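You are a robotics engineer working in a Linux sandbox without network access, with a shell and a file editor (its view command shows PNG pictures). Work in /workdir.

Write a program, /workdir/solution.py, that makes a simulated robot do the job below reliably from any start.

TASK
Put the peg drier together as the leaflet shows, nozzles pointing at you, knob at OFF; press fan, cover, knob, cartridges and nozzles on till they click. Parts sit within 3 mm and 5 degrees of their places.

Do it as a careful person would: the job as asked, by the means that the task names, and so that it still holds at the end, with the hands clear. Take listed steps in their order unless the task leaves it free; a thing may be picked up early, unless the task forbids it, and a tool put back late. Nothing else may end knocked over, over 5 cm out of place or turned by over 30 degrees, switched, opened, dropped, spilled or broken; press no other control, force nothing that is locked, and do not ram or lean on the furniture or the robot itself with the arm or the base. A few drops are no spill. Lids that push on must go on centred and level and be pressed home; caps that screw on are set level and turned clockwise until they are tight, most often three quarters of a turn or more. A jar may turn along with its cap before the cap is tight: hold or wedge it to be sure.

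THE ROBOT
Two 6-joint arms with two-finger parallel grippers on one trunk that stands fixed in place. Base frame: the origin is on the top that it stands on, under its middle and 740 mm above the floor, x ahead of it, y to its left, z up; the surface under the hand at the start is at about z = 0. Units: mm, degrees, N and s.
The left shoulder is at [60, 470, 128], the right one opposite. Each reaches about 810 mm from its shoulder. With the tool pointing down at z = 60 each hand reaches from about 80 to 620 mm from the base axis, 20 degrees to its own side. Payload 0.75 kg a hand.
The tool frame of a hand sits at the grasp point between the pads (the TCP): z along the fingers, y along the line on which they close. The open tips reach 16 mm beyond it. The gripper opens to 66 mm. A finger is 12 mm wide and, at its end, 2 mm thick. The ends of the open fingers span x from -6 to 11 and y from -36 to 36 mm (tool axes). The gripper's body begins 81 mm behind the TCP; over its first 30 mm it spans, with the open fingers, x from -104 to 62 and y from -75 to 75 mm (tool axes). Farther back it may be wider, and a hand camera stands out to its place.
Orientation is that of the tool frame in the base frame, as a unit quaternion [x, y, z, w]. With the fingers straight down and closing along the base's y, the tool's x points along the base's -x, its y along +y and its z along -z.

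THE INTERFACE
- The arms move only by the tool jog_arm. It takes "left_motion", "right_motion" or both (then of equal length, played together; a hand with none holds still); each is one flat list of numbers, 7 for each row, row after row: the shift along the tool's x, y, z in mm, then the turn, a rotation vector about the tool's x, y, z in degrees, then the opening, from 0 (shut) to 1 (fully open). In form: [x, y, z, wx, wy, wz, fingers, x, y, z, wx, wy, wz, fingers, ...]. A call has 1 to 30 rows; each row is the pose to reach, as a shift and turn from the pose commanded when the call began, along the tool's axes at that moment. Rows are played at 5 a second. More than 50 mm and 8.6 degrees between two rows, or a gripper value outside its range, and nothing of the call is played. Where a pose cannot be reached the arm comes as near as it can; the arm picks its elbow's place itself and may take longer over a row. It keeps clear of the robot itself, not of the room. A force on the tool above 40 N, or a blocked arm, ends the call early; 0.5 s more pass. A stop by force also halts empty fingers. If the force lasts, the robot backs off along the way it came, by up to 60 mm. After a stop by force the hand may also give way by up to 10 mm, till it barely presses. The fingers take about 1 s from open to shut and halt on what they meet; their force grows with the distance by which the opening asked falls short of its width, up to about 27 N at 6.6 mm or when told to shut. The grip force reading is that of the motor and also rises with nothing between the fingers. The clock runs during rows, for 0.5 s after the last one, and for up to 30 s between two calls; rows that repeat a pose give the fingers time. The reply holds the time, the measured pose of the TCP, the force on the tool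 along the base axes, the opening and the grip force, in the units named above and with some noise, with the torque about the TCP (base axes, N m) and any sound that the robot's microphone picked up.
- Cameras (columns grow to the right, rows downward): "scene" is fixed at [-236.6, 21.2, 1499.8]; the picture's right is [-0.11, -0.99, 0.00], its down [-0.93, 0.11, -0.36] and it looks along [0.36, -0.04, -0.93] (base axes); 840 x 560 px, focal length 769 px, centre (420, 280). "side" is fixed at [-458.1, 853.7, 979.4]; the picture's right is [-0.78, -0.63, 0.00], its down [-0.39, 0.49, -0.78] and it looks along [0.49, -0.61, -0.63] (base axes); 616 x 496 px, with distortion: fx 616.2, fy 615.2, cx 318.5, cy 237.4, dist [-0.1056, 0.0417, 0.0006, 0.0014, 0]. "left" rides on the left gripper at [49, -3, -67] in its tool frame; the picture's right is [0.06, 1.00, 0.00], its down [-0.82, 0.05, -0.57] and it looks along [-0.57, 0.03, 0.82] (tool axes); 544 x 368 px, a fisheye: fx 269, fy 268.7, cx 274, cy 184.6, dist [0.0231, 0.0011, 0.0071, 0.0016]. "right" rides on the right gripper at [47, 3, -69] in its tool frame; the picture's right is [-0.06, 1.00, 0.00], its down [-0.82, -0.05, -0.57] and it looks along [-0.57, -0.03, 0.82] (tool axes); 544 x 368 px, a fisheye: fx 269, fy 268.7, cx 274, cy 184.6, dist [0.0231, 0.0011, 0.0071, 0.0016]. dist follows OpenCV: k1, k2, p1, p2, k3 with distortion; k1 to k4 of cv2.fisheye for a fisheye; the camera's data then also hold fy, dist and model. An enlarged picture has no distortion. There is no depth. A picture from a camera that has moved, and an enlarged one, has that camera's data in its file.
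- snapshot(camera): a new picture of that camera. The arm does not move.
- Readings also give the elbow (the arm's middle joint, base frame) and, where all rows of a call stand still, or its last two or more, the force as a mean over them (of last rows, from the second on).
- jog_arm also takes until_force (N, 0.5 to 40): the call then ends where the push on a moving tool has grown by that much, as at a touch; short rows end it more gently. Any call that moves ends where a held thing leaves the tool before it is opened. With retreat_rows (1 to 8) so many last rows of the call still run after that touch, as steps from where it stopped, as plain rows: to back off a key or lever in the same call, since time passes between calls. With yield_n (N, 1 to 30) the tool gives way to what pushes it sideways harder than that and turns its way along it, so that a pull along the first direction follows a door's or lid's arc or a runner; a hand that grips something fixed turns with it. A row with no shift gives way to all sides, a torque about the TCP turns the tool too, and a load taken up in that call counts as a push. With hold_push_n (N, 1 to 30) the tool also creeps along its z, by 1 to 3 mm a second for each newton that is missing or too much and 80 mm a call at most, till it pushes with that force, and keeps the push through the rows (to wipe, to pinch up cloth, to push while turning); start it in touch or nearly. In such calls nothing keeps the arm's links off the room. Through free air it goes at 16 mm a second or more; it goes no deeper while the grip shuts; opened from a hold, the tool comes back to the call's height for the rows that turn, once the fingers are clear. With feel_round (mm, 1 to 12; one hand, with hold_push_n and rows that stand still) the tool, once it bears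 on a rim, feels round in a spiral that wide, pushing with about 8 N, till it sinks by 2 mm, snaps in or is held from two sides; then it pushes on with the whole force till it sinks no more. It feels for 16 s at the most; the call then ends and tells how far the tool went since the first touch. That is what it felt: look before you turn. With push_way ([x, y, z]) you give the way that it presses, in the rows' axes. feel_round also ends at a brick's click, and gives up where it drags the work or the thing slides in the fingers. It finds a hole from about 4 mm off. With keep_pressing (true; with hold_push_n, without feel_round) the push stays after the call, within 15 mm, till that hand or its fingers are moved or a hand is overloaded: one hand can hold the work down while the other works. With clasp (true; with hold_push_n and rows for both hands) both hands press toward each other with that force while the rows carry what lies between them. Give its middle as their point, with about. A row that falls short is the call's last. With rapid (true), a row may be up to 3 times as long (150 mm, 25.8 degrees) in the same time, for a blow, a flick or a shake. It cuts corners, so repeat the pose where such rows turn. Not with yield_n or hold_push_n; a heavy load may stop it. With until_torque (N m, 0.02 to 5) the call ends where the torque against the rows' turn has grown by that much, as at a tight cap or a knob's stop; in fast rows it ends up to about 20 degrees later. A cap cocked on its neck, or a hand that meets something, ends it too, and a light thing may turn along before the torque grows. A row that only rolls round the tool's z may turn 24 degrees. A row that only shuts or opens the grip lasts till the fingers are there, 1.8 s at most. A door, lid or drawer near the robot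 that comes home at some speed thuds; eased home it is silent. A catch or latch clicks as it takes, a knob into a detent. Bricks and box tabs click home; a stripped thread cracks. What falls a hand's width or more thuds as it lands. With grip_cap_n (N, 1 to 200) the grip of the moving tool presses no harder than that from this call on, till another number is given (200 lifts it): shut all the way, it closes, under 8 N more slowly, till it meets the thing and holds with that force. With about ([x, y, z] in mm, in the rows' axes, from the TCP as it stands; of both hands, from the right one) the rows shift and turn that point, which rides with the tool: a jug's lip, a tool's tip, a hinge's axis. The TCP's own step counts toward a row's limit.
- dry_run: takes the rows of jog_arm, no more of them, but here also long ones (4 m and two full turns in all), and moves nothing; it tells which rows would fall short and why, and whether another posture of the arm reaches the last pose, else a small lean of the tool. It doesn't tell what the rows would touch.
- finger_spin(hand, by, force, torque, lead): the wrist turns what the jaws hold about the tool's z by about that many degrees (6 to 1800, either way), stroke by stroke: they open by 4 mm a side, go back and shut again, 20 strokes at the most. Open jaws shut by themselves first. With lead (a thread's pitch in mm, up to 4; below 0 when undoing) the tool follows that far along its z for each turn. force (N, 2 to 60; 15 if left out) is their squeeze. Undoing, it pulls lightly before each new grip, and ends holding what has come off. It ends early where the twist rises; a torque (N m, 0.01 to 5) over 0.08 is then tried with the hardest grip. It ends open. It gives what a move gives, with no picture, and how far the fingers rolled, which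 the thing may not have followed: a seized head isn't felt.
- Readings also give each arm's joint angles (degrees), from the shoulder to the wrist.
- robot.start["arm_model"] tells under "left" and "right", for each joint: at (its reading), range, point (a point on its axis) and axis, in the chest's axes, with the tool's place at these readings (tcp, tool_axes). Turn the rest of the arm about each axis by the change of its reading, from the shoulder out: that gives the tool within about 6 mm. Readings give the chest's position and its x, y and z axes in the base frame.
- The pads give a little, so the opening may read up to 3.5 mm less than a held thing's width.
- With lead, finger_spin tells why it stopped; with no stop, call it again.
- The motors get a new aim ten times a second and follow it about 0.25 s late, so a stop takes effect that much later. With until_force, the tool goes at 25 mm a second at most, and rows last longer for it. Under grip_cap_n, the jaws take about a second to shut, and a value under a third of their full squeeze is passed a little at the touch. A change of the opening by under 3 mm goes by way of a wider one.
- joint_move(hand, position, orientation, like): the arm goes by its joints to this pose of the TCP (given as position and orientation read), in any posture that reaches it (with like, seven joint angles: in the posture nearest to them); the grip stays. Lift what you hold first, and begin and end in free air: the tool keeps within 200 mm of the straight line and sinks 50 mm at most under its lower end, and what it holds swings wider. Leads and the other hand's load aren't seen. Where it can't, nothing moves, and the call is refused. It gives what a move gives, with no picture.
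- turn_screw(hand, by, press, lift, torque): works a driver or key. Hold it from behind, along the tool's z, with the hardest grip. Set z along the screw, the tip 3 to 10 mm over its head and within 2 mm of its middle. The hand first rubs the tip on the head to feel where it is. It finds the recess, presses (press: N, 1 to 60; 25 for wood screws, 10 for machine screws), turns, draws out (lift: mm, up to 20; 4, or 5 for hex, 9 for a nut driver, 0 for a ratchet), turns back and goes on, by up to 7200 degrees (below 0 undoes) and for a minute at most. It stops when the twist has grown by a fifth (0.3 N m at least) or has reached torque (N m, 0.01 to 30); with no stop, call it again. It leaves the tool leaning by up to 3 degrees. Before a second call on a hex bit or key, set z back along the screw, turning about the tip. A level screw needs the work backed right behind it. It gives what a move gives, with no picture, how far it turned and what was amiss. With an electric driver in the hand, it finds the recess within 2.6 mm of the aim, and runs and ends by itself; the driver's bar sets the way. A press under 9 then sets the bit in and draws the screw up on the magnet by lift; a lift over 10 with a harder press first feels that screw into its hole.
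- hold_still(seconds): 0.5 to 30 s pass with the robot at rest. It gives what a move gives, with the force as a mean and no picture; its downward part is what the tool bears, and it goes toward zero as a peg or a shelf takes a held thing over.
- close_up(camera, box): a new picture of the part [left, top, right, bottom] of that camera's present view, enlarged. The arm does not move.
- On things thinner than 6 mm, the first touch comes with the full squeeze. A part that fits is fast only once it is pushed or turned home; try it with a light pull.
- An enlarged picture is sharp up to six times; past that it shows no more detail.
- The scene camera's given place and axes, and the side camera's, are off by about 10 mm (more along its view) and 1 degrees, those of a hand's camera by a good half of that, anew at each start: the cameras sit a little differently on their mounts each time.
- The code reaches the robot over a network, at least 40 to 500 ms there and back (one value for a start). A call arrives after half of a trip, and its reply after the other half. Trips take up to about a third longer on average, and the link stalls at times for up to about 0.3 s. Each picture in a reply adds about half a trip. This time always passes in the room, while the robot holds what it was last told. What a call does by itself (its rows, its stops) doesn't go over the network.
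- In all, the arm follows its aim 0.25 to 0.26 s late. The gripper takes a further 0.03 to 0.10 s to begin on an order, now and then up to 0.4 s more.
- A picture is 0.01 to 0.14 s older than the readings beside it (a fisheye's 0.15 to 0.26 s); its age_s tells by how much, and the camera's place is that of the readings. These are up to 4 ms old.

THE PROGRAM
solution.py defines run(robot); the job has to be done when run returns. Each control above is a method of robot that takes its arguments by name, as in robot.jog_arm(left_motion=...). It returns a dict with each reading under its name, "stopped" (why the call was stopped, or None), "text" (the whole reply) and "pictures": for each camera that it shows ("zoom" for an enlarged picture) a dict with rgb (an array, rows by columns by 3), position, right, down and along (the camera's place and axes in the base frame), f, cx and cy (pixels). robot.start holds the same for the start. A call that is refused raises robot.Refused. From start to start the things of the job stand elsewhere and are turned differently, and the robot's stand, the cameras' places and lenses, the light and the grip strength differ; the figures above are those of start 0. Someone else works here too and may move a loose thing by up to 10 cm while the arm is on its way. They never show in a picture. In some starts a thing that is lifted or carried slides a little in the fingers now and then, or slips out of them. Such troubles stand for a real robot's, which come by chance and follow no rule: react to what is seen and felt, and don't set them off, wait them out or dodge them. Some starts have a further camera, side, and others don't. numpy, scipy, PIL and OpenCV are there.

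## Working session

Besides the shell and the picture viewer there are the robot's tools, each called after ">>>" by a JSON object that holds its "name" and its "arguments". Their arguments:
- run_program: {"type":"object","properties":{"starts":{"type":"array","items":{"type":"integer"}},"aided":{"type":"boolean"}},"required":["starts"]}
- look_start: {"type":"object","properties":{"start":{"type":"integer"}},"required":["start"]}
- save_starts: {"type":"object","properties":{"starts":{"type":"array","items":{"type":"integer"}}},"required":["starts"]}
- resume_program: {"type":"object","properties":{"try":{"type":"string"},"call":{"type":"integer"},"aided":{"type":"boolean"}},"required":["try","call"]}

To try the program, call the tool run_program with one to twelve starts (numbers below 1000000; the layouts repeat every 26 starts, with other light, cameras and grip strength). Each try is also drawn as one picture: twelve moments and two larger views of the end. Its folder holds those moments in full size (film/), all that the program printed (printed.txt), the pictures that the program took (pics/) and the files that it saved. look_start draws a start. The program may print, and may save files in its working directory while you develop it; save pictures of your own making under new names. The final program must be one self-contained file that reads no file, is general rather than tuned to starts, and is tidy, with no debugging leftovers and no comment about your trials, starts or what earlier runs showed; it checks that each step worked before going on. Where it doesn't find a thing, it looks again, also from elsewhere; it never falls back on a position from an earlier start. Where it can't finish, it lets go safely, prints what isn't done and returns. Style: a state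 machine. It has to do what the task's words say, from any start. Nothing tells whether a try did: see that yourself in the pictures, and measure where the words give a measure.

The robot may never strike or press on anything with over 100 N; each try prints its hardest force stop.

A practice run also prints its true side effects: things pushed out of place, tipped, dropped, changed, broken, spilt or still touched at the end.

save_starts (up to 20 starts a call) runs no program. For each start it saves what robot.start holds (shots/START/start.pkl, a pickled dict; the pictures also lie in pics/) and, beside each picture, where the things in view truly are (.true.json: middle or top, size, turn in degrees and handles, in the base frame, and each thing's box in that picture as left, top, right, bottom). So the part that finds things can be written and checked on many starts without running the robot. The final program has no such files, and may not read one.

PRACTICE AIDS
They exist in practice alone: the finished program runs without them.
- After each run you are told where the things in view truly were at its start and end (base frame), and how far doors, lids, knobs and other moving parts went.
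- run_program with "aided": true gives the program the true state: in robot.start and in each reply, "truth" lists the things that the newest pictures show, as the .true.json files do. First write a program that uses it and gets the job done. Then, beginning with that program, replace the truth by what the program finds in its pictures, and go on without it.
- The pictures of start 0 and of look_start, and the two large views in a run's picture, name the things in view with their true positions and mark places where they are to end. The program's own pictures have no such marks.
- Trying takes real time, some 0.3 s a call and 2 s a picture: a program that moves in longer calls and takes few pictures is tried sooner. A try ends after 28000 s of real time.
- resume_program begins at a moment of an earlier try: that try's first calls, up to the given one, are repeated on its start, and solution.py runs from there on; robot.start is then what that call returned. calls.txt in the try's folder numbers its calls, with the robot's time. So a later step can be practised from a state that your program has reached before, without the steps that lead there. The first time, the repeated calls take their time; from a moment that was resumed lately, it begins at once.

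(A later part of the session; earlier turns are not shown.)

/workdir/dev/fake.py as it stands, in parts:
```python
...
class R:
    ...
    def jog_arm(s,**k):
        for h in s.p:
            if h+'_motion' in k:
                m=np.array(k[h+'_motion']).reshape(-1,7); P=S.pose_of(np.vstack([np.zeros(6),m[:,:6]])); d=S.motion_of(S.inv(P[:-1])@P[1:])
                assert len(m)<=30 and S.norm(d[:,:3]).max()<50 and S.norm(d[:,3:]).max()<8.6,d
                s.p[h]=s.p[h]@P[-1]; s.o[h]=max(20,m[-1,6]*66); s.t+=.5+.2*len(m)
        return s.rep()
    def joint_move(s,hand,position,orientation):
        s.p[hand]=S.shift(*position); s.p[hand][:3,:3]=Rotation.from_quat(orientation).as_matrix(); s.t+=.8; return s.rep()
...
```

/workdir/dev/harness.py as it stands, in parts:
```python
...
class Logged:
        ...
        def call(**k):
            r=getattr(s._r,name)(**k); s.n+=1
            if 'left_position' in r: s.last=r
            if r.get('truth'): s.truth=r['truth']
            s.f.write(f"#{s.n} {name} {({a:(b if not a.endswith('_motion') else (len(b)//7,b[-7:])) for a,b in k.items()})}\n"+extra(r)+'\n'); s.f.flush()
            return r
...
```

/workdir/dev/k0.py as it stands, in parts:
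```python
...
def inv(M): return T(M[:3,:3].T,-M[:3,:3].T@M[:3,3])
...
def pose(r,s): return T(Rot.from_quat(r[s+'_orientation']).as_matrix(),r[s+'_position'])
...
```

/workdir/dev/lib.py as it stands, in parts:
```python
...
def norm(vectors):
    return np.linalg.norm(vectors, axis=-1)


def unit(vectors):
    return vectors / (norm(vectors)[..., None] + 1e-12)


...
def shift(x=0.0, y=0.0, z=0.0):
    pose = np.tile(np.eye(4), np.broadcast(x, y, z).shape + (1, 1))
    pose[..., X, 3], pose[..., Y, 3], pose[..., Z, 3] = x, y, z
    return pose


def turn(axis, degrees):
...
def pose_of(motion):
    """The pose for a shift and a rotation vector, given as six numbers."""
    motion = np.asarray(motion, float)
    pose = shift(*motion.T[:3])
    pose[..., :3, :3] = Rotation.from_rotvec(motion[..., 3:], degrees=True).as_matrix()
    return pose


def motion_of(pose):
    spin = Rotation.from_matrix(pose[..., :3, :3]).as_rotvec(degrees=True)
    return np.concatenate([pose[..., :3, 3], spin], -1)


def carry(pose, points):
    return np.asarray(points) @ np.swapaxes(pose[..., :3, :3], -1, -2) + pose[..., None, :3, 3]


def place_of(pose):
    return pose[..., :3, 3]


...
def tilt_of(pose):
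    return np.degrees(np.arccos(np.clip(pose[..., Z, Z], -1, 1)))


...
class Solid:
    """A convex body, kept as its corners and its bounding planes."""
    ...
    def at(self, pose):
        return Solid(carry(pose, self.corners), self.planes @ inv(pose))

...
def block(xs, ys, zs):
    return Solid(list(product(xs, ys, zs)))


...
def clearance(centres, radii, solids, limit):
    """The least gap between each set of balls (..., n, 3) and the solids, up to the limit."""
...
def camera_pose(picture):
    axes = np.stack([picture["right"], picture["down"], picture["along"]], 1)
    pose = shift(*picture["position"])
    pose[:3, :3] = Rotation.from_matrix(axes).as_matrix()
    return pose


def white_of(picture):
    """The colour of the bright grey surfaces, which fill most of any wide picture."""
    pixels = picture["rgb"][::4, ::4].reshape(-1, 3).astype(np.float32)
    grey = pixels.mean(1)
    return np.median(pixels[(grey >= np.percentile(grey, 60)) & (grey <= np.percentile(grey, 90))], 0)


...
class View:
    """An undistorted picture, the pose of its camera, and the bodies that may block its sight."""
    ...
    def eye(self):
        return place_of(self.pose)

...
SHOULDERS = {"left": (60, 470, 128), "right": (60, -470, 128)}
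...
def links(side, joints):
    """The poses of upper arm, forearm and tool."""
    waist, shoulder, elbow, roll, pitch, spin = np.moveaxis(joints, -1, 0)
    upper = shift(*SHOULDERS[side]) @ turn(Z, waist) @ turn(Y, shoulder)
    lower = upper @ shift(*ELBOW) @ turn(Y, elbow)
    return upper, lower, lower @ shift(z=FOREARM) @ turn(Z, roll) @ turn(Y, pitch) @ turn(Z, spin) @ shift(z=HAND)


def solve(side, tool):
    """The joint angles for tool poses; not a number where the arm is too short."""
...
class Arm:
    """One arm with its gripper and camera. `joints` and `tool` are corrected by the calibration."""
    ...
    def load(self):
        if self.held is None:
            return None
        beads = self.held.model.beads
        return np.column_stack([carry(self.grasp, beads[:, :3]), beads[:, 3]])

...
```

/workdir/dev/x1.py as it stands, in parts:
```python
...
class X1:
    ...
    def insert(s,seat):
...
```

```bash
cd /workdir/dev && cat > p3.py <<'EOF'
from dbg import *
import k0
L=pickle.load(open('/workdir/runs/008_start2/log.pkl','rb')); h='right'
def jac(side,q):
    T=links(side,q)[2]; return np.array([np.r_[(place_of(U)-place_of(T))*1e-3,np.radians(motion_of(U@inv(T))[3:])] for U in links(side,q+.01*np.eye(6))[2]]).T/np.radians(.01)
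for n,k,r in L:
    if 'right_position' in r: last=r
    if n=='mark' and k['s'] in ('press','push'):
        q=solve(h,k0.pose(last,h)); c=solve(h,k['cmd']); F=np.r_[last[h+'_ft_force'],last[h+'_ft_torque']]
        print(k['s'],F[:3].round(0),'tau',(-jac(h,q).T@F).round(1),'lag',(c-q).round(2))
print(q)
EOF
python p3.py | awk 'NR%2==1'
```

```text
press [1. 1. 4.] tau [ 0.   1.7  1.4  0.1 -0.  -0. ] lag [-0.03 -0.33 -0.14  0.1   0.07  0.1 ]
press [1. 2. 6.] tau [-0.2  2.7  2.1 -0.1  0.1 -0. ] lag [-0.05 -0.23 -0.1   0.1  -0.07  0.07]
press [ 2.  2. 18.] tau [0.3 7.5 5.4 0.2 0.2 0. ] lag [-0.01  0.32  0.21 -0.04 -0.64  0.26]
press [-1. -1. 22.] tau [-0.3  9.4  5.5 -0.  -0.7  0. ] lag [-0.02  1.01  0.32  0.02 -0.97  0.23]
press [-3. -3. 30.] tau [-0.1 12.5  6.7  0.1 -1.3  0. ] lag [-0.03  1.52  0.3   0.03 -1.1   0.22]
press [-4. -5. 36.] tau [ 0.1 15.1  7.9  0.2 -1.7  0.1] lag [-0.02  1.95  0.43  0.   -1.4   0.24]
push [ 7.  5. 14.] tau [ 0.7  5.7  6.3  0.2  1.4 -0. ] lag [ 0.33  0.81  1.96  0.25 -1.87  0.33]
push [12. 10. 11.] tau [1.  5.  7.8 0.3 2.9 0. ] lag [ 0.94  0.64  2.27  0.47 -1.36  0.48]
push [13.  8. 12.] tau [1.7 5.2 7.7 0.7 2.6 0.1] lag [ 1.32  0.57  2.39  0.69 -1.24  0.46]
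push [12.  8. 12.] tau [1.4 5.2 7.8 0.6 2.6 0.1] lag [ 1.36  0.73  2.18  0.85 -1.24  0.42]
push [14.  8. 12.] tau [2.  5.1 8.  0.9 2.9 0. ] lag [ 1.57  0.7   2.29  0.87 -1.33  0.51]
push [12.  7. 13.] tau [2.  5.2 7.6 0.9 2.5 0. ] lag [ 1.67  0.6   2.42  0.91 -1.39  0.44]
push [13.  6. 14.] tau [2.4 5.6 7.9 1.1 2.5 0.1] lag [ 1.87  0.66  2.37  1.03 -1.2   0.57]
push [18. 10. 12.] tau [3.  5.  9.4 1.3 3.6 0. ] lag [ 2.45  0.52  2.59  1.17 -0.71  0.31]
[ 51.26   8.39 108.65   1.04  59.13  -6.88]
```

```bash
cd /workdir/dev && cat > p4.py <<'EOF'
from dbg import *
import json
for n in range(26):
    s=pickle.load(open(f'/workdir/shots/{n}/start.pkl','rb')); th=json.load(open(f'/workdir/shots/{n}/pics/000_scene.true.json'))['things']; b=[t for t in th if 'base' in t['name']][0]
    R=type('R',(),{'start':s}); e=[np.array(s[h+'_elbow'])-place_of(links(h,Arm(R,h).joints)[1]) for h in SHOULDERS]
    print(n,s['chest position'],s['chest axes'][0],np.round(e,1).tolist(),b['centre'][:2],b['yaw'],'side' in s['pictures'])
print({k:v for k,v in s.items() if k not in('pictures','text')})
EOF
python p4.py | cut -c1-1500
```

```text
0 [0.1, -0.0, 128.2] [1.0, 0.0004, 0.0] [[-0.9, 0.2, -2.2], [0.4, -0.2, 0.5]] [405.0, -47.0] -96.0 True
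1 [0.0, 0.0, 128.1] [1.0, 0.0004, 0.0] [[0.8, -2.7, 2.2], [1.4, -3.1, -1.2]] [407.0, -17.0] 83.0 True
2 [0.1, 0.1, 127.7] [1.0, 0.0, 0.0] [[1.2, 0.2, -1.0], [3.2, 0.3, 0.2]] [402.0, -58.0] -97.0 True
3 [-0.0, -0.1, 128.0] [1.0, 0.0004, 0.0] [[2.5, -2.5, 0.5], [-0.6, 0.8, -0.5]] [407.0, -32.0] -93.0 True
4 [-0.0, 0.1, 128.1] [1.0, 0.0, 0.0] [[-1.5, 3.4, 1.1], [-0.2, -1.9, 1.2]] [241.0, 7.0] -6.0 True
5 [-0.1, 0.0, 127.9] [1.0, 0.0, 0.0] [[0.5, 0.3, -1.7], [-1.0, -2.0, -0.6]] [268.0, -17.0] -91.0 True
6 [0.1, 0.0, 128.0] [1.0, 0.0, 0.0] [[1.0, -0.7, -2.7], [1.3, 0.6, 3.0]] [354.0, 24.0] -86.0 True
7 [-0.0, 0.1, 128.0] [1.0, 0.0, 0.0] [[2.8, -1.2, -0.2], [-1.8, -0.2, -2.7]] [312.0, 4.0] -92.0 True
8 [0.0, -0.1, 127.9] [1.0, 0.0004, 0.0] [[0.2, -2.3, 0.4], [-1.0, -0.9, -0.2]] [361.0, 0.0] -88.0 True
9 [-0.1, -0.1, 128.1] [1.0, 0.0004, 0.0] [[0.7, 1.6, 0.1], [1.4, 0.9, -0.5]] [296.0, -106.0] -174.0 True
10 [0.0, -0.2, 128.1] [1.0, 0.0004, 0.0] [[0.8, -0.5, -1.7], [-1.2, -1.3, 2.5]] [272.0, -45.0] 179.0 True
11 [0.1, 0.1, 128.0] [1.0, 0.0, 0.0] [[0.2, 0.4, 4.5], [-0.1, 1.4, 1.8]] [423.0, -64.0] -90.0 True
12 [-0.1, -0.1, 127.9] [1.0, 0.0, 0.0] [[0.1, 0.1, 0.7], [-0.9, 0.8, 0.1]] [391.0, -33.0] -92.0 True
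13 [-0.1, 0.1, 128.0] [1.0, 0.0, 0.0] [[3.1, -0.7, -0.3], [-1.6, 1.6, -1.0]] [345.0, 34.0] -88.0 True
14 [-0.1, -0.1, 128.1] [1.0, 0.0, 0.0] [[1.7, -1.6, -0.2], [-1.6, -1.3, -0.9]] [196.0, -26.0] -99.0 True
15 [-0.0, 0.1, 127.9] [1.0, 0.0004, 0.0] [[0.3, 0.4, -3.3], [0.5, 1.3, 1.5]] [401.0, -48.0] -85.0 True
16 [0.0, -0.1, 127.9] [1.0, 0.0004, 0.0] [[1.0, -0.6, -2.4], [2.4, 1.5, -0.8]] [395.0, -8.0] -88.0 True
17 [0.0, -0.1, 128.1] [1.0, 0.0, 0.0] [[0.6, 1.8, -0.8], [1.4, 0.0, -1.6]] [329.0, -16.0] 4.0 True
18 [0.1, -0.0, 127.9] [1.0, 0.0, 0.0] [[-0.5, -5.0, -1.8], [0.4, -2.0, 0.7]] [390.0, 31.0] 103.0 True
19 [0.0, 0.1, 127.9] [1.0, 0.0, 0.0] [[-0.1, -1.3, -0.7], [-0.3, -0.6, 0.2]] [344.0, 8.0] -93.0 True
20 [0.1, 0.0, 127.9] [1.0, 0.0, 0.0] [[0.9, -2.0, -1.2], [-0.3, 0.8, 1.4]] [328.0, -65.0] -178.0 True
21 [-0.2, -0.0, 128.0] [1.0, 0.0004, 0.0] [[1.0, -1.2, -0.1], [-0.2, 1.9, 1.0]] [223.0, -6.0] -91.0 True
22 [0.1, 0.1, 128.0] [1.0, 0.0004, 0.0] [[-1.8, -0.2, -1.5], [-0.9, 1.4, -3.6]] [284.0, -40.0] -90.0 True
23 [0.1, 0.0, 127.7] [1.0, 0.0004, 0.0] [[2.1, -0.9, -2.6], [0.7, -1.5, -1.9]] [359.0, -48.0] -90.0 True
24 [0.2, -0.0, 128.0] [1.0, 0.0, 0.0] [[1.4, -3.6, -1.2], [0.7, -0.6, 2.2]] [325.0, 79.0] -1.0 True
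25 [-0.0, 0.1, 128.0] [1.0, 0.0, 0.0] [[-2.7, 0.0, -1.8], [-1.0, 1.3, -1.9]] [419.0, -42.0] -91.0 True
{'stopped': None, 'time_s': 0.0, 'left_position': [348.7, 52.8, 235.9], 'left_orientation': [0.002, 1.0, 0.007, -0.004], 'left_ft_force': [0.8, -0.7, -0.8], 'left_ft_torque': [0.04, 0.03, -0.02], 'left_opening': 66.1, 'left_gripper_force': 0.1, 'left_joint angles': [55.3, 37.5, 0.0, 31.9, 0.0, 111.5, 55.0], 'left_elbow': [188.0, 280.9, 327.9], 'right_position': [294.4, -194.6, 304.1], 'right_orientation': [-0.003, 1.0, -0.005, -0.005], 'right_ft_force': [-0.3, 0.3, -0.8], 'right_ft_torque': [0.03, -0.05, -0.03], 'right_opening': 65.9, 'right_gripper_force': 0.1, 'right_joint angles': [49.5, 3.0, 0.0, 71.6, 0.1, 106.2, 49.2], 'right_elbow': [107.8, -411.5, 422.6], 'chest position': [-0.0, 0.1, 128.0], 'chest axes': [[1.0, 0.0, 0.0], [0.0, 1.0, 0.0], [0.0, 0.0, 1.0]], 'arm_model': {'left': {'at': [55.31, 37.45, 0.0, 31.94, 0.02, 111.54, 55.04], 'range': [[-175.0, 175.0], [-104.0, 70.0], [0.0, 0.0], [2.0, 178.0], [-175.0, 175.0], [-105.0, 126.0], [-175.0, 175.0]], 'point': [[60.0, 470.0, -48.0], [60.0, 470.0, 0.0], [60.0, 470.0, 0.0], [190.7, 281.1, 202.0], [297.3, 127.2, 272.4], [350.5, 50.2, 307.6], [349.5, 51.6, 202.9]], 'axis': [[0.0, 0.0, -1.0], [0.8222, 0.5691, 0.0], [0.0, 0.0, 0.0], [0.8222, 0.5691, 0.0], [-0.5327, 0.7696, -0.352], [0.8223, 0.569, -0.0004], [0.0096, -0.0132, 0.9999]], 'slides': [False, False, False, False, False, False, False], 'tcp': [348.7, 52.9, 107.9], 'tool_axes': [[-1.0, 0.004, 0.0088], [0.0041, 0.9999, 0.0131], [-0.0088, 0.0132, -0.9999]]}, 'right'
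```

```bash
cd /workdir && grep -B1 -h "short" runs/009_start*/texts.txt | cut -c1-420 | head -20; python - <<'EOF'
import sys; sys.path.insert(0,'dev')
from dbg import *
L=pickle.load(open('/workdir/runs/007_start2/log.pkl','rb'))
ks=set()
for n,k,r in L: ks|=set(r)
print(ks)
print(set(l for n,k,r in L for l in r.get('text','').split('\n') if 'heard' in l or 'stopped' in l))
EOF
```

```text
#40 jog_arm {'left_motion': (4, [0.612, -0.724, 19.978, 0.475, 0.343, -0.228, 0.455])}
time_s: 108.7 | left hand out of reach, approached as far as the arm can: row 3 (row 3: the arm would meet the robot's body; short by 7.0 mm and 0.0 degrees)
#41 jog_arm {'left_motion': (2, [0.956, 0.307, 3.05, 0.342, -0.112, -0.06, 0.455])}
time_s: 109.7 | left hand out of reach, approached as far as the arm can: row 1 (row 1: the arm would meet the robot's body; short by 3.0 mm and 0.0 degrees)
{'left hand out of reach, approached as far as the arm can', 'right_mean force', '7.89 times; it has an f, cx and cy of its own', 'left_ft_torque', 'chest position', 'right_ft_torque', "left joints allow a turn about the tool's z of", 'right_opening', 'left_joint angles', 'chest axes', 'pictures', "right joints allow a turn about the tool's z of", 'left_elbow', 'left_mean force', 'left_gripper_force', 'arm_model', 'right_ft_force', 'left_orientation', 'stopped', 'left_position', 'text', 'taken', 'right_gripper_force', 'left_ft_force', '2.09 times; it has an f, cx and cy of its own', '1.89 times; it has an f, cx and cy of its own', '3.54 times; it has an f, cx and cy of its own', 'right_orientation', 'time_s', 'right_position', '5.49 times; it has an f, cx and cy of its own', '2.72 times; it has an f, cx and cy of its own', '3.35 times; it has an f, cx and cy of its own', 'left_opening', 'right_elbow', 'right_joint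 angles'}
set()
```

View /workdir/shots/18/pics/000_scene.png

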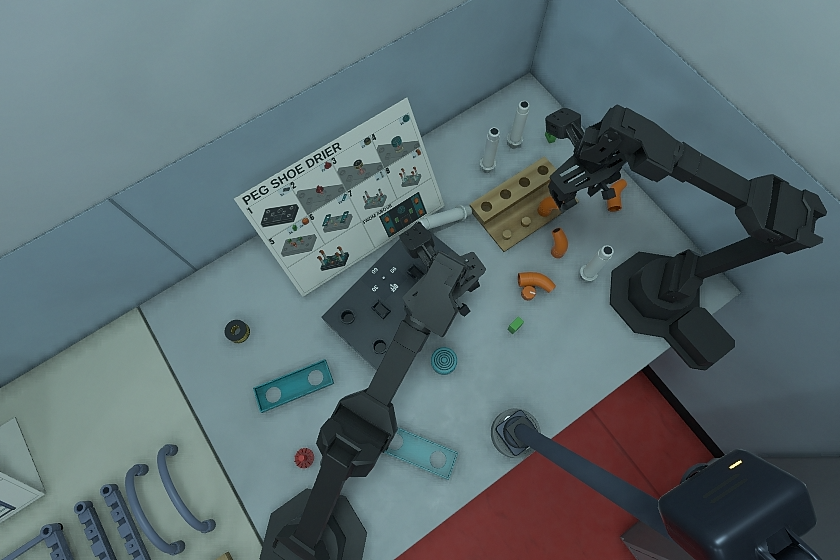

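View /workdir/start0/pics/000_side.png

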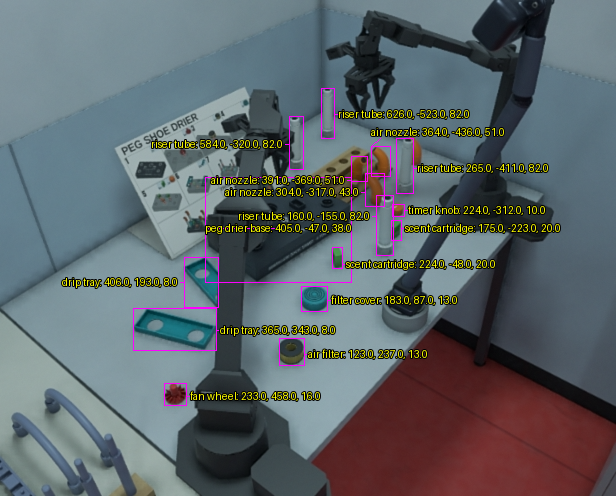

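```bash
cd /workdir && grep -l "short" runs/009_start*/texts.txt; grep -A4 "== fan" runs/009_start14/printed.txt; cd dev; python - <<'EOF'
from dbg import *
import json
for n in (1,4,9,10,17,18,20,24):
    th=json.load(open(f'/workdir/shots/{n}/pics/000_scene.true.json'))['things']; b=[t for t in th if 'base' in t['name']][0]
    print(n,b['centre'][:2],b['yaw'],[(t['name'].split()[-1],t['centre'][:2],round(norm(np.array(t['centre'][:2])-[275,0]))) for t in th if t is not b and norm(np.array(t['centre'][:2])-[275,0])<186+(85 if 'tray' in t['name'] else 25)+10])
d=[]
for n in range(26):
    th=json.load(open(f'/workdir/shots/{n}/pics/000_scene.true.json'))['things']
    d+=[(round(min(norm(np.array(t['centre'][:2])-[60,y]) for y in (470,-470))),n,t['name'].split()[-1],t['centre'][:2]) for t in th]
print(sorted(d)[:14])
EOF
```

```text
runs/009_start14/texts.txt
== fan left 2.6 (np.int64(4), np.int64(9)) 30.0 [108. 350.   0.] call 36
  seen [ 5.3 -2.6  1.7] 0.88
  settle pick [ 1.9 -3.4  6.9] [ 1.9 -3.2  6.8] [ 1.8 -3.   6.7]
  width 12.6 [-3.3  0.3 38.7]
  held [ 1.5  1.6  1.8 -2.8 -4.7 -0.7] 0.96 [-3.  -1.9 36.9]
1 [407.0, -17.0] 83.0 [('tube', [168.0, -78.0], 132)]
4 [241.0, 7.0] -6.0 [('filter', [219.0, 208.0], 215), ('knob', [254.0, -201.0], 202), ('nozzle', [343.0, -193.0], 205)]
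9 [296.0, -106.0] -174.0 [('tray', [285.0, 131.0], 131), ('wheel', [445.0, 70.0], 184), ('cover', [155.0, 62.0], 135)]
10 [272.0, -45.0] 179.0 [('tray', [379.0, 259.0], 279), ('tube', [214.0, -204.0], 213), ('cover', [274.0, 168.0], 168)]
17 [329.0, -16.0] 4.0 [('filter', [229.0, 189.0], 195), ('tray', [415.0, 157.0], 210), ('tube', [279.0, -202.0], 202), ('nozzle', [372.0, -173.0], 198)]
18 [390.0, 31.0] 103.0 [('tray', [92.0, 194.0], 267), ('cover', [214.0, 33.0], 69), ('cartridge', [186.0, -148.0], 173)]
20 [328.0, -65.0] -178.0 [('tray', [372.0, 108.0], 145), ('wheel', [196.0, 135.0], 156)]
24 [325.0, 79.0] -1.0 [('tube', [363.0, -69.0], 112), ('knob', [162.0, -118.0], 163), ('cartridge', [258.0, -127.0], 128)]
[(129, 14, 'wheel', [108.0, 350.0]), (134, 14, 'tube', [49.0, -336.0]), (137, 20, 'cartridge', [178.0, -401.0]), (142, 24, 'cover', [33.0, 331.0]), (145, 7, 'cartridge', [187.0, -399.0]), (149, 13, 'cartridge', [88.0, -324.0]), (150, 8, 'filter', [190.0, 395.0]), (153, 3, 'wheel', [146.0, 344.0]), (153, 21, 'tube', [213.0, -477.0]), (155, 23, 'cartridge', [172.0, -363.0]), (157, 6, 'wheel', [44.0, 314.0]), (160, 9, 'filter', [123.0, 323.0]), (160, 12, 'tube', [100.0, -315.0]), (161, 4, 'wheel', [144.0, 333.0])]
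```

```bash
cd /workdir
cat > src/d_arm.py <<'EOF'


# ---------------------------------------------------------------- the arms

SHOULDERS = {"left": (60, 470, 128), "right": (60, -470, 128)}
ELBOW, FOREARM, HAND = (59.55, 0, 300), 300.0, 199.8
LOWEST = np.array([-110, -70, 20, -150, 10, -168.0])
HIGHEST = np.array([110, 66, 160, 150, 120, 168.0])
PARKED = np.array([0, -28, 78, 0, 90, 0.0])
SAG = np.array([0, -0.8, -0.45, 0, -0.07, 0])
FRICTION = np.array([0.17, 0.65, 0.45, 0.1, 0.17, 0.1])
LEAST_REVERSAL = np.array([0.06, 0.3, 0.3, 0.25, 0.25, 0.2])
STIFFNESS = np.array([1100, 6900, 5900, 1200, 1300, 1000.0])
FULL_OPENING = 66.0
PAD = 10.0

FINGER = np.array([[16, -2, 8, 0, 2], [-42, -24, 24, 5, 27], [-56, -29, 27, 7, 27], [-74, -21, 18, 7, 27.0]])
UPPER_ARM = [block((-25, 25), (-25, 25), (130, 315))]
LOWER_ARM = [block((-45, 45), (-48, 48), (-30, 100)), block((-28, 28), (-28, 28), (90, 180)),
             block((-45, 45), (-48, 48), (170, 330))]
GRIPPER = [block((-22, 28), (-76, 76), (-105, -72)), block((-40, 14), (-24, 24), (-135, -85)),
           block((-118, -62), (-23, 23), (-138, -93)), block((-65, -40), (-15, 15), (-135, -110)),
           block((38, 64), (-16, 16), (-98, -72)), block((-35, 35), (-40, 40), (-220, -135))]
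LINK_BEADS = [np.vstack([solid.beads() for solid in link]) + [0, 0, 0, 4] for link in (UPPER_ARM, LOWER_ARM, GRIPPER)]


def finger_points(opening, way):
    """Points on the surface of one finger; FINGER holds its sections as z, x from, x to, y from, y to."""
    heights = np.array([16, 10, 2, -8, -19, -30, -42, -56, -74])
    sections = np.array([np.interp(-heights, -FINGER[:, 0], column) for column in FINGER.T]).T
    return np.array([(x, way * (opening / 2 + y), z) for z, x0, x1, y0, y1 in sections
                     for x in (x0, (x0 + x1) / 2, x1) for y in (y0, y1)])


def hand_beads(opening):
    points = np.vstack([finger_points(opening, way) for way in (-1, 1)])
    return np.vstack([LINK_BEADS[2], np.column_stack([points, np.zeros(len(points))])])


def links(foot, joints):
    """The poses of upper arm, forearm and tool."""
    waist, shoulder, elbow, roll, pitch, spin = np.moveaxis(joints, -1, 0)
    upper = foot @ turn(Z, waist) @ turn(Y, shoulder)
    lower = upper @ shift(*ELBOW) @ turn(Y, elbow)
    return upper, lower, lower @ shift(z=FOREARM) @ turn(Z, roll) @ turn(Y, pitch) @ turn(Z, spin) @ shift(z=HAND)


def solve(foot, tool):
    """The joint angles for tool poses; not a number where the arm is too short."""
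    tool = inv(foot) @ tool
    x, y, z = np.moveaxis(place_of(tool) - HAND * tool[..., :3, Z], -1, 0)
    upper, crook, out = norm(np.array(ELBOW)), np.arctan2(ELBOW[X], ELBOW[Z]), np.hypot(x, y)
    cosine = (out ** 2 + z ** 2 - upper ** 2 - FOREARM ** 2) / (2 * upper * FOREARM)
    bend = np.arccos(np.where(np.abs(cosine) <= 1, cosine, np.nan))
    lean = np.arctan2(out, z) - np.arctan2(FOREARM * np.sin(bend), upper + FOREARM * np.cos(bend))
    waist, shoulder, elbow = np.degrees([np.arctan2(y, x), lean - crook, bend + crook])
    wrist = turn(Y, -shoulder - elbow) @ turn(Z, -waist) @ tool
    roll, spin = np.arctan2(wrist[..., Y, Z], wrist[..., X, Z]), np.arctan2(wrist[..., Z, Y], -wrist[..., Z, X])
    return np.stack([waist, shoulder, elbow, np.degrees(roll), tilt_of(wrist), np.degrees(spin)], -1)


def slack(joints):
    """How far the joints are from a limit, or the wrist from the waist's axis; negative if not allowed."""
    wrist_out = np.sin(np.radians(joints[..., 1] + 11)) + np.sin(np.radians(joints[..., 1] + joints[..., 2]))
    room = np.minimum(np.minimum(joints - LOWEST, HIGHEST - joints).min(-1), 100 * (wrist_out - 0.3))
    return np.nan_to_num(room, nan=-99.0)


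def between(start, end, spacing):
    """Joint angles from start to end, so close that no point of the arm moves much more than `spacing`."""
    travel = np.radians(np.abs(end - start)) @ [500, 500, 400, 180, 200, 100]
    return np.linspace(start, end, 2 + int(travel / spacing))


class Setback(Exception):
    """A step did not work; the job looks again and plans anew."""


class Arm:
    """One arm with its gripper and camera.

    `reading`, `aim` and commands are in the robot's own terms; `joints` and `tool` are corrected by the
    calibration, which is `foot`, `offsets` and `mount`.
    """

    def __init__(self, robot, side):
        self.robot, self.side = robot, side
        self.nominal = self.foot = shift(*SHOULDERS[side])
        self.offsets, self.mount = np.zeros(6), np.eye(4)
        self.held, self.grasp, self.grip = None, None, 1.0
        self.ways, self.clicked = np.zeros(6), False
        self.note(robot.start)
        self.aim = self.reading
        self.lens = robot.start["pictures"][side]
        self.white, self.bracket = white_of(self.lens), inv(self.reading) @ camera_pose(self.lens)

    def note(self, reply):
        self.reading = shift(*reply[f"{self.side}_position"])
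        self.reading[:3, :3] = Rotation.from_quat(reply[f"{self.side}_orientation"]).as_matrix()
        self.opening, self.angles = reply[f"{self.side}_opening"], reply[f"{self.side}_joint angles"]
        self.clicked |= any(sound in reply["text"] for sound in ("snap", "click"))

    def solve(self, tool):
        return solve(self.foot, tool)

    def tool_at(self, joints):
        return links(self.foot, joints)[2]

    @property
    def joints(self):
        return solve(self.nominal, self.reading) + self.offsets

    @property
    def command(self):
        return solve(self.nominal, self.aim) + self.offsets

    @property
    def tool(self):
        return self.tool_at(self.joints)

    @property
    def camera(self):
        """The camera's pose in the tool frame."""
        return self.bracket @ self.mount

    def slopes(self, point):
        """How a point of the tool moves with each joint, in mm a degree."""
        places = carry(self.tool_at(self.joints + 0.01 * np.eye(7, 6)), [point])[:, 0]
        return (places[:6] - places[6]).T / 0.01

    def fingers(self):
        return [Solid(finger_points(self.opening, way)).at(self.tool) for way in (-1, 1)]

    def solids(self, joints=None):
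        poses = links(self.foot, self.joints if joints is None else joints)
        fingers = [Solid(finger_points(self.opening, way)) for way in (-1, 1)]
        return [solid.at(pose) for link, pose in zip((UPPER_ARM, LOWER_ARM, GRIPPER + fingers), poses) for solid in link]

    def gaps(self, joints, solids, opening=None, load=None, limit=30):
        """The room round the arm in each of the postures, with the beads of a load given in the tool frame."""
        hand = hand_beads(self.opening if opening is None else opening)
        beads = [*LINK_BEADS[:2], hand if load is None else np.vstack([hand, load])]
        centres = np.concatenate([carry(pose, b[:, :3]) for pose, b in zip(links(self.foot, joints), beads)], -2)
        return clearance(centres, np.concatenate([b[:, 3] for b in beads]), solids, limit)

    def load(self):
        if self.held is None:
            return None
        beads = self.held.model.beads
        return np.column_stack([carry(self.grasp, beads[:, :3]), beads[:, 3]])

    def look(self, points):
        """An enlarged picture that holds the given points."""
        local = carry(inv(self.tool @ self.camera), points)
        pixels = unit(local[:, :2]) * np.arctan2(norm(local[:, :2]), local[:, Z])[:, None] * self.lens["f"]
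        picture = close_up(self.robot, self.side, pixels + [self.lens["cx"], self.lens["cy"]])
        self.reading = camera_pose(picture) @ inv(self.bracket)
        view = View(picture, self.tool @ self.camera, self.white)
        view.screens = self.fingers()
        return view

    def rows(self, commands):
        """The rows of a call that commands these postures."""
        poses = links(self.nominal, np.asarray(commands) - self.offsets)[2]
        return poses, np.column_stack([motion_of(inv(self.aim) @ poses), np.full(len(poses), self.grip)])

    def jog(self, commands):
        jog_together({self: commands})

    def take_aim(self):
        """Makes sure of the commanded pose, which the readings do not tell."""
        turned = Rotation.from_matrix(self.aim[:3, :3]).as_quat().tolist()
        self.note(self.robot.joint_move(hand=self.side, position=place_of(self.aim).tolist(), orientation=turned,
                                        like=self.angles))

    def lead(self, path):
        """Commands for a row of postures, each ahead by what gravity and friction take."""
        commands, last = [], self.joints
        for joints in path:
            self.ways = np.where(np.abs(joints - last) > 0.1, np.sign(joints - last), self.ways)
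            commands, last = commands + [joints + SAG + self.ways * FRICTION], joints
        return commands

    def play(self, commands):
        """Plays commanded postures, adding rows where a step is too long for one."""
        rows = [self.command]
        for end in commands:
            tools = self.tool_at(np.linspace(rows[-1], end, 11))
            steps = 10 * motion_of(inv(tools[:-1]) @ tools[1:])
            count = 1 + int(max(norm(steps[:, :3]).max() / 47, norm(steps[:, 3:]).max() / 8.2))
            rows += list(np.linspace(rows[-1], end, count + 1)[1:])
        rows = np.array(rows[1:])
        while len(rows):
            count = np.sum(np.maximum.accumulate(norm(self.rows(rows[:30])[1][:, 3:6])) < 165)
            self.jog(rows[:count])
            rows = rows[count:]

    def follow(self, path):
        """Takes the joints through the postures in free air."""
        self.play(self.lead(path))
        if np.abs(self.command - self.joints - SAG).max() > 1.6:
            self.take_aim()
        if np.abs(path[-1] - self.joints).max() > 5:
            raise Setback(f"the {self.side} arm did not get where it was sent")

    def line(self, goal, step=15.0):
        """Moves the tool straight to the goal, by `step` mm a row."""
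        start = self.tool
        motion = motion_of(inv(start) @ goal)
        count = 1 + int(max(norm(motion[:3]), 4 * norm(motion[3:])) / step)
        path = self.solve(start @ pose_of(motion * np.linspace(0, 1, count + 1)[1:, None]))
        if slack(path).min() < -4:
            raise Setback(f"the {self.side} arm cannot follow a line")
        self.play(self.lead(path))

    def ease(self, goal, point, run_up=0.0, step=5.0):
        """A short move that puts a point of the tool in its place, sparing the joints small reversals.

        `run_up` keeps the waist short by so many degrees, so that the next move finds it under way.
        """
        joints, command, slopes = self.joints, self.command, self.slopes(point)
        steps = self.solve(goal) - [run_up, 0, 0, 0, 0, 0] - joints
        if not np.abs(steps).max() < 45:
            raise Setback(f"the {self.side} arm cannot reach its aim")
        idle = np.abs(steps) < np.where(np.sign(steps) == self.ways, 0.03, LEAST_REVERSAL)
        missing, free = slopes @ (steps * idle), slopes * ~idle
        steps = steps * ~idle + np.linalg.solve(free.T @ free + np.eye(6), free.T @ missing)
        kept = np.clip(command - joints, SAG - FRICTION - 0.4, SAG + FRICTION + 0.4)
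        lead = np.where(np.sign(steps) == self.ways, kept, SAG + np.sign(steps) * FRICTION)
        self.ways = np.where(idle, self.ways, np.sign(steps))
        shares = np.linspace(0, 1, 2 + int(norm(slopes @ steps) / step))[1:, None]
        self.play(np.where(idle, command, joints + lead + shares * steps))

    def approach(self, goal, point, offsets):
        """Comes to the last of the offsets from the goal by way of the others."""
        for index, offset in enumerate(offsets):
            self.ease(shift(*offset) @ goal, point, 0.25 * (len(offsets) - 1 - index))

    def press(self, goal, point, force):
        """Commands what it takes to bear straight down at a point of the tool, with the tool at the goal."""
        torques = -force * np.degrees(self.slopes(point)[Z])
        self.ways = np.where(np.abs(torques) > 30 * force, np.sign(torques), self.ways)
        command = self.solve(goal) + SAG + np.where(np.abs(torques) > 30 * force, self.ways, 0) * FRICTION
        if not np.abs(command - self.joints).max() < 45:
            raise Setback(f"the {self.side} arm cannot reach its aim")
        command += torques / STIFFNESS
        count = 2 + int(norm(self.slopes(point) @ (command - self.command)) / 4)
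        self.play(np.linspace(self.command, command, count + 1)[1:])

    def relax(self):
        """Takes back any push, leaving the tool where it is."""
        self.play([self.joints + SAG])

    def route(self, goal, solids):
        """The shortest clear way to a posture, over a few postures in between."""
        start, load = self.joints, self.load()
        need = min(20, self.gaps(np.array([start, goal]), solids, load=load).min() - 2)
        lifts = [end - [0, lift, 0, 0, 0, 0] for end in (start, goal) for lift in (8, 18, 35)]
        random = np.random.default_rng(0)
        for count in (0, 30, 120):
            mixes = start + random.uniform(size=(count, 6)) * (goal - start)
            mixes += random.normal(size=(count, 6)) * [15, 15, 20, 15, 20, 15] - [0, 15, 10, 0, 0, 0]
            stops = np.vstack([lifts, mixes])
            stops = np.vstack([start, goal, stops[(self.gaps(stops, solids, load=load) > 15) & (slack(stops) > 0)]])
            lengths, checked = norm((stops[:, None] - stops) * [1, 1, 1, 0.5, 0.5, 0.3]) + 10, set()
            for _ in range(150):
                total, before = dijkstra(lengths, indices=0, return_predecessors=True)
                if np.isinf(total[1]):
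                    break
                order = [1]
                while order[0] != 0:
                    order.insert(0, before[order[0]])
                for a, b in set(zip(order, order[1:])) - checked:
                    if self.gaps(between(stops[a], stops[b], 25), solids, load=load).min() < need:
                        lengths[a, b] = lengths[b, a] = 0
                        break
                    checked.add((a, b))
                else:
                    return stops[order]
        raise Setback(f"no clear way for the {self.side} arm")

    def travel(self, goal, solids):
        """Moves to a posture by a clear way, starting and stopping gently."""
        if slack(goal) < -4:
            raise Setback(f"the {self.side} arm cannot reach its aim")
        stops = self.route(goal, solids)
        dense = np.vstack([between(a, b, 8) for a, b in zip(stops, stops[1:])])
        poses = self.tool_at(dense)
        steps = motion_of(inv(poses[:-1]) @ poses[1:])
        paces = np.maximum(norm(steps[:, :3]) / 36, norm(steps[:, 3:]) / 7)
        clock = np.append(0, np.maximum(paces, np.abs(np.diff(dense, axis=0)).max(1) / 9).cumsum())
        count = int(clock[-1]) + 3
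        speeds = np.minimum(1, np.minimum(np.arange(1, count + 1), np.arange(count, 0, -1)) / 3)
        times = speeds.cumsum() / speeds.sum() * clock[-1]
        self.follow(np.array([np.interp(times, clock, column) for column in dense.T]).T)

    def set_grip(self, opening):
        self.grip = float(np.clip(opening / FULL_OPENING, 0, 1))
        self.jog([self.command] * 2)


def jog_together(commands):
    """Plays commanded postures for one arm, or as many for each of both, in one call."""
    plans = {arm: arm.rows(postures) for arm, postures in commands.items()}
    motions = {f"{arm.side}_motion": rows.ravel().round(3).tolist() for arm, (_, rows) in plans.items()}
    reply = next(iter(plans)).robot.jog_arm(**motions)
    for arm, (poses, _) in plans.items():
        arm.note(reply)
        arm.aim = arm.reading if reply["stopped"] else poses[-1]
    if reply["stopped"]:
        raise Setback(reply["stopped"])
    if "out of reach" in reply["text"]:
        raise Setback("a pose was out of reach")


def close_up(robot, camera, pixels):
    """An enlarged picture of the part of a camera's view that holds the given pixels."""
    size = np.array(robot.start["pictures"][camera]["rgb"].shape[1::-1])
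    low, high = pixels.min(0).clip(0, size - 60), pixels.max(0).clip(60, size)
    spare = np.maximum(60 - (high - low), 0) / 2
    box = np.append(low - spare, high + spare).round().astype(int).tolist()
    return robot.close_up(camera=camera, box=box)["pictures"]["zoom"]
EOF
python - <<'EOF'
import pickle,json,glob
s=pickle.load(open('/workdir/shots/0/start.pkl','rb')); print(repr(s['text'][:300]), 'click' in s['text'], 'snap' in s['text'])
for f in sorted(glob.glob('/workdir/runs/00[3-7]*/pics/*scene*.json'))[:40]:
    if 'true' not in f: 
        j=json.load(open(f)); print(f[14:],{k:j[k] for k in j if k in('f','cx','cy','along','position')})
EOF
```

```text
'time_s: 0.0\nleft_position: [349.3, 50.0, 236.0]\nleft_orientation: [0.002, 1.0, 0.007, -0.004]\nleft_ft_force: [0.1, 1.8, -1.4]\nleft_ft_torque: [-0.06, 0.04, -0.02]\nleft_opening: 66.1\nleft_gripper_force: 0.1\nleft_joint angles: [55.4, 39.1, 0.0, 29.0, 0.0, 112.9, 55.1]\nleft_elbow: [192.2, 276.8, 321.8]' False False
003_start2/pics/000_scene.json {'position': [-93.9, -36.6, 1140.5], 'along': [0.3389, 0.0133, -0.9407], 'f': 641.3, 'cx': 420.0, 'cy': 280.0}
004_start4/pics/000_scene.json {'position': [31.5, 182.9, 1143.5], 'along': [0.2046, -0.1312, -0.97], 'f': 470.2, 'cx': 420.0, 'cy': 280.0}
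005_start2/pics/000_scene.json {'position': [-93.9, -36.6, 1140.5], 'along': [0.3389, 0.0133, -0.9407], 'f': 641.3, 'cx': 420.0, 'cy': 280.0}
006_start12/pics/000_scene.json {'position': [-88.9, -285.1, 1467.5], 'along': [0.2948, 0.1309, -0.9465], 'f': 769.3, 'cx': 420.0, 'cy': 280.0}
006_start12/pics/006_scene.json {'position': [-88.9, -285.1, 1467.5], 'along': [0.2948, 0.1309, -0.9465], 'f': 769.3, 'cx': 420.0, 'cy': 280.0}
006_start15/pics/000_scene.json {'position': [-27.8, 109.2, 1131.9], 'along': [0.2925, -0.0898, -0.952], 'f': 599.9, 'cx': 420.0, 'cy': 280.0}
006_start15/pics/005_scene.json {'position': [-27.8, 109.2, 1131.9], 'along': [0.2925, -0.0898, -0.952], 'f': 599.9, 'cx': 420.0, 'cy': 280.0}
006_start2/pics/000_scene.json {'position': [-93.9, -36.6, 1140.5], 'along': [0.3389, 0.0133, -0.9407], 'f': 641.3, 'cx': 420.0, 'cy': 280.0}
006_start2/pics/005_scene.json {'position': [-93.9, -36.6, 1140.5], 'along': [0.3389, 0.0133, -0.9407], 'f': 641.3, 'cx': 420.0, 'cy': 280.0}
006_start8/pics/000_scene.json {'position': [-137.1, -261.3, 1205.4], 'along': [0.3244, 0.1548, -0.9332], 'f': 640.9, 'cx': 420.0, 'cy': 280.0}
006_start8/pics/005_scene.json {'position': [-137.1, -261.3, 1205.4], 'along': [0.3244, 0.1548, -0.9332], 'f': 640.9, 'cx': 420.0, 'cy': 280.0}
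007_start2/pics/000_scene.json {'position': [-93.9, -36.6, 1140.5], 'along': [0.3389, 0.0133, -0.9407], 'f': 641.3, 'cx': 420.0, 'cy': 280.0}
```

```bash
cd /workdir/dev && python - <<'EOF'
import pickle,glob,json,numpy as np
for n in range(0,26):
    s=pickle.load(open(f'/workdir/shots/{n}/start.pkl','rb')); P=s['pictures']
    print(n,' | '.join(f"{k} {P[k]['rgb'].shape[1]}x{P[k]['rgb'].shape[0]} f{P[k]['f']:.0f} {P[k].get('model','')}" for k in ('scene','left','right')),np.round(P['scene']['position']))
for f in sorted(glob.glob('/workdir/runs/00[3-7]*/pics/*zoom*.json')):
    j=json.load(open(f))
    if j['position'][2]>700: print(f[14:],j); break
EOF
```

```text
0 scene 840x560 f769  | left 544x368 f269 fisheye | right 544x368 f269 fisheye [-237.   21. 1500.]
1 scene 840x560 f631  | left 544x368 f269 fisheye | right 544x368 f269 fisheye [ 217.  215. 1565.]
2 scene 840x560 f641  | left 544x368 f269 fisheye | right 544x368 f269 fisheye [ -94.  -37. 1140.]
3 scene 840x560 f664  | left 544x368 f269 fisheye | right 544x368 f269 fisheye [ 244. -360. 1474.]
4 scene 840x560 f470  | left 544x368 f269 fisheye | right 544x368 f269 fisheye [  32.  183. 1144.]
5 scene 840x560 f704  | left 544x368 f269 fisheye | right 544x368 f269 fisheye [  90.  -88. 1243.]
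6 scene 840x560 f535  | left 544x368 f269 fisheye | right 544x368 f269 fisheye [ -28.   94. 1179.]
7 scene 840x560 f706  | left 544x368 f269 fisheye | right 544x368 f269 fisheye [ 113.   95. 1517.]
8 scene 840x560 f641  | left 544x368 f269 fisheye | right 544x368 f269 fisheye [-137. -261. 1205.]
9 scene 840x560 f537  | left 544x368 f269 fisheye | right 544x368 f269 fisheye [ -45.  161. 1138.]
10 scene 840x560 f741  | left 544x368 f269 fisheye | right 544x368 f269 fisheye [  -2. -199. 1145.]
11 scene 840x560 f769  | left 544x368 f269 fisheye | right 544x368 f269 fisheye [   3. -143. 1140.]
12 scene 840x560 f769  | left 544x368 f269 fisheye | right 544x368 f269 fisheye [ -89. -285. 1468.]
13 scene 840x560 f621  | left 544x368 f269 fisheye | right 544x368 f269 fisheye [-1.000e+00 -2.100e+01  1.189e+03]
14 scene 840x560 f509  | left 544x368 f269 fisheye | right 544x368 f269 fisheye [  20. -180. 1147.]
15 scene 840x560 f600  | left 544x368 f269 fisheye | right 544x368 f269 fisheye [ -28.  109. 1132.]
16 scene 840x560 f378  | left 544x368 f269 fisheye | right 544x368 f269 fisheye [-74. -12. 653.]
17 scene 840x560 f483  | left 544x368 f269 fisheye | right 544x368 f269 fisheye [ -42.  100. 1116.]
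18 scene 840x560 f506  | left 544x368 f269 fisheye | right 544x368 f269 fisheye [  54.  182. 1153.]
19 scene 840x560 f338  | left 544x368 f269 fisheye | right 544x368 f269 fisheye [-78.   2. 646.]
20 scene 840x560 f448  | left 544x368 f269 fisheye | right 544x368 f269 fisheye [  18.   96. 1140.]
21 scene 840x560 f586  | left 544x368 f269 fisheye | right 544x368 f269 fisheye [-122.   86. 1110.]
22 scene 840x560 f521  | left 544x368 f269 fisheye | right 544x368 f269 fisheye [  56.   72. 1155.]
23 scene 840x560 f712  | left 544x368 f269 fisheye | right 544x368 f269 fisheye [-103.  -99. 1240.]
24 scene 840x560 f495  | left 544x368 f269 fisheye | right 544x368 f269 fisheye [ 230.  135. 1297.]
25 scene 840x560 f550  | left 544x368 f269 fisheye | right 544x368 f269 fisheye [ -59.  104. 1170.]
003_start2/pics/001_zoom.json {'position': [-93.9, -36.6, 1140.5], 'right': [0.0393, -0.9992, 0.0], 'down': [-0.94, -0.037, -0.3392], 'along': [0.3389, 0.0133, -0.9407], 'f': 1995.0, 'cx': 295.6, 'cy': 871.1, 'age_s': 0.045}
```

>>> {"name": "save_starts", "arguments": {"starts": [26,27,28,29,30,31,32,33,34,35,36,37,38,39,40,41,42,43,44,45]}}

```text
shots/26: start.pkl, pics/000_scene.true.json, pics/000_right.true.json, pics/000_left.true.json, pics/000_side.true.json
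start 27: the simulator could not run this start; take another
shots/28: start.pkl, pics/000_scene.true.json, pics/000_right.true.json, pics/000_left.true.json, pics/000_side.true.json
shots/29: start.pkl, pics/000_scene.true.json, pics/000_right.true.json, pics/000_left.true.json, pics/000_side.true.json
shots/30: start.pkl, pics/000_scene.true.json, pics/000_right.true.json, pics/000_left.true.json, pics/000_side.true.json
shots/31: start.pkl, pics/000_scene.true.json, pics/000_right.true.json, pics/000_left.true.json, pics/000_side.true.json
shots/32: start.pkl, pics/000_scene.true.json, pics/000_right.true.json, pics/000_left.true.json, pics/000_side.true.json
shots/33: start.pkl, pics/000_scene.true.json, pics/000_right.true.json, pics/000_left.true.json, pics/000_side.true.json
shots/34: start.pkl, pics/000_scene.true.json, pics/000_right.true.json, pics/000_left.true.json, pics/000_side.true.json
shots/35: start.pkl, pics/000_scene.true.json, pics/000_right.true.json, pics/000_left.true.json, pics/000_side.true.json
shots/36: start.pkl, pics/000_scene.true.json, pics/000_right.true.json, pics/000_left.true.json, pics/000_side.true.json
shots/37: start.pkl, pics/000_scene.true.json, pics/000_right.true.json, pics/000_left.true.json, pics/000_side.true.json
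shots/38: start.pkl, pics/000_scene.true.json, pics/000_right.true.json, pics/000_left.true.json, pics/000_side.true.json
shots/39: start.pkl, pics/000_scene.true.json, pics/000_right.true.json, pics/000_left.true.json, pics/000_side.true.json
shots/40: start.pkl, pics/000_scene.true.json, pics/000_right.true.json, pics/000_left.true.json, pics/000_side.true.json
shots/41: start.pkl, pics/000_scene.true.json, pics/000_right.true.json, pics/000_left.true.json, pics/000_side.true.json
shots/42: start.pkl, pics/000_scene.true.json, pics/000_right.true.json, pics/000_left.true.json, pics/000_side.true.json
shots/43: start.pkl, pics/000_scene.true.json, pics/000_right.true.json, pics/000_left.true.json, pics/000_side.true.json
shots/44: start.pkl, pics/000_scene.true.json, pics/000_right.true.json, pics/000_left.true.json, pics/000_side.true.json
shots/45: start.pkl, pics/000_scene.true.json, pics/000_right.true.json, pics/000_left.true.json, pics/000_side.true.json
```

```bash
cd /workdir/dev && python - <<'EOF'
import pickle,glob,json,numpy as np,cv2
ims=[]
for n in range(26,46):
    if n==27: continue
    s=pickle.load(open(f'/workdir/shots/{n}/start.pkl','rb')); P=s['pictures']
    th=json.load(open(f'/workdir/shots/{n}/pics/000_scene.true.json'))['things']; b=[t for t in th if 'base' in t['name']][0]
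    print(n,' | '.join(f"{P[k]['rgb'].shape[1]} f{P[k]['f']:.0f} {P[k].get('model','')[:4]}" for k in ('scene','left')),np.round(P['scene']['position']).astype(int),b['centre'][:2],b['yaw'],[(t['name'].split()[-1],t['tilt']) for t in th if t['tilt']>10])
    ims.append(cv2.resize(P['scene']['rgb'][...,::-1],(420,280),interpolation=cv2.INTER_AREA))
ims=ims[:16]; cv2.imwrite('/workdir/v/a.png',np.vstack([np.hstack(ims[i:i+4]) for i in range(0,16,4)]))
EOF
```

```text
26 840 f562  | 544 f269 fish [ -30  213 1170] [405.0, -47.0] -96.0 []
28 840 f540  | 544 f269 fish [ 151   76 1188] [402.0, -58.0] -97.0 [('tube', 93), ('cartridge', 90)]
29 840 f769  | 544 f269 fish [ -90 -112 1092] [407.0, -32.0] -93.0 []
30 840 f590  | 544 f269 fish [ 170  262 1510] [241.0, 7.0] -6.0 []
31 840 f706  | 544 f269 fish [ -80  -89 1197] [268.0, -17.0] -91.0 [('tube', 93), ('nozzle', 107)]
32 840 f526  | 544 f269 fish [ -35  300 1132] [354.0, 24.0] -86.0 []
33 840 f769  | 544 f269 fish [ -42  -52 1490] [312.0, 4.0] -92.0 []
34 840 f761  | 544 f269 fish [-156   86 1568] [361.0, 0.0] -88.0 []
35 840 f769  | 544 f269 fish [ 479  -89 1548] [296.0, -106.0] -174.0 []
36 840 f627  | 544 f269 fish [  80  -48 1175] [272.0, -45.0] 179.0 [('nozzle', 90)]
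37 840 f563  | 544 f269 fish [  36   29 1142] [423.0, -64.0] -90.0 [('tube', 93)]
38 840 f769  | 544 f269 fish [ -66 -272 1476] [391.0, -33.0] -92.0 []
39 840 f613  | 544 f269 fish [ -42  136 1170] [345.0, 34.0] -88.0 []
40 840 f558  | 544 f269 fish [ -15  112 1133] [196.0, -26.0] -99.0 []
41 840 f769  | 544 f269 fish [-116 -198 1474] [401.0, -48.0] -85.0 []
42 840 f769  | 544 f269 fish [ -87 -108 1477] [395.0, -8.0] -88.0 []
43 840 f697  | 544 f269 fish [-135   39 1466] [329.0, -16.0] 4.0 [('nozzle', 90)]
44 840 f508  | 544 f269 fish [  59  174 1156] [390.0, 31.0] 103.0 [('tube', 63), ('nozzle', 90)]
45 840 f464  | 544 f269 fish [  11  162 1120] [344.0, 8.0] -93.0 []
```

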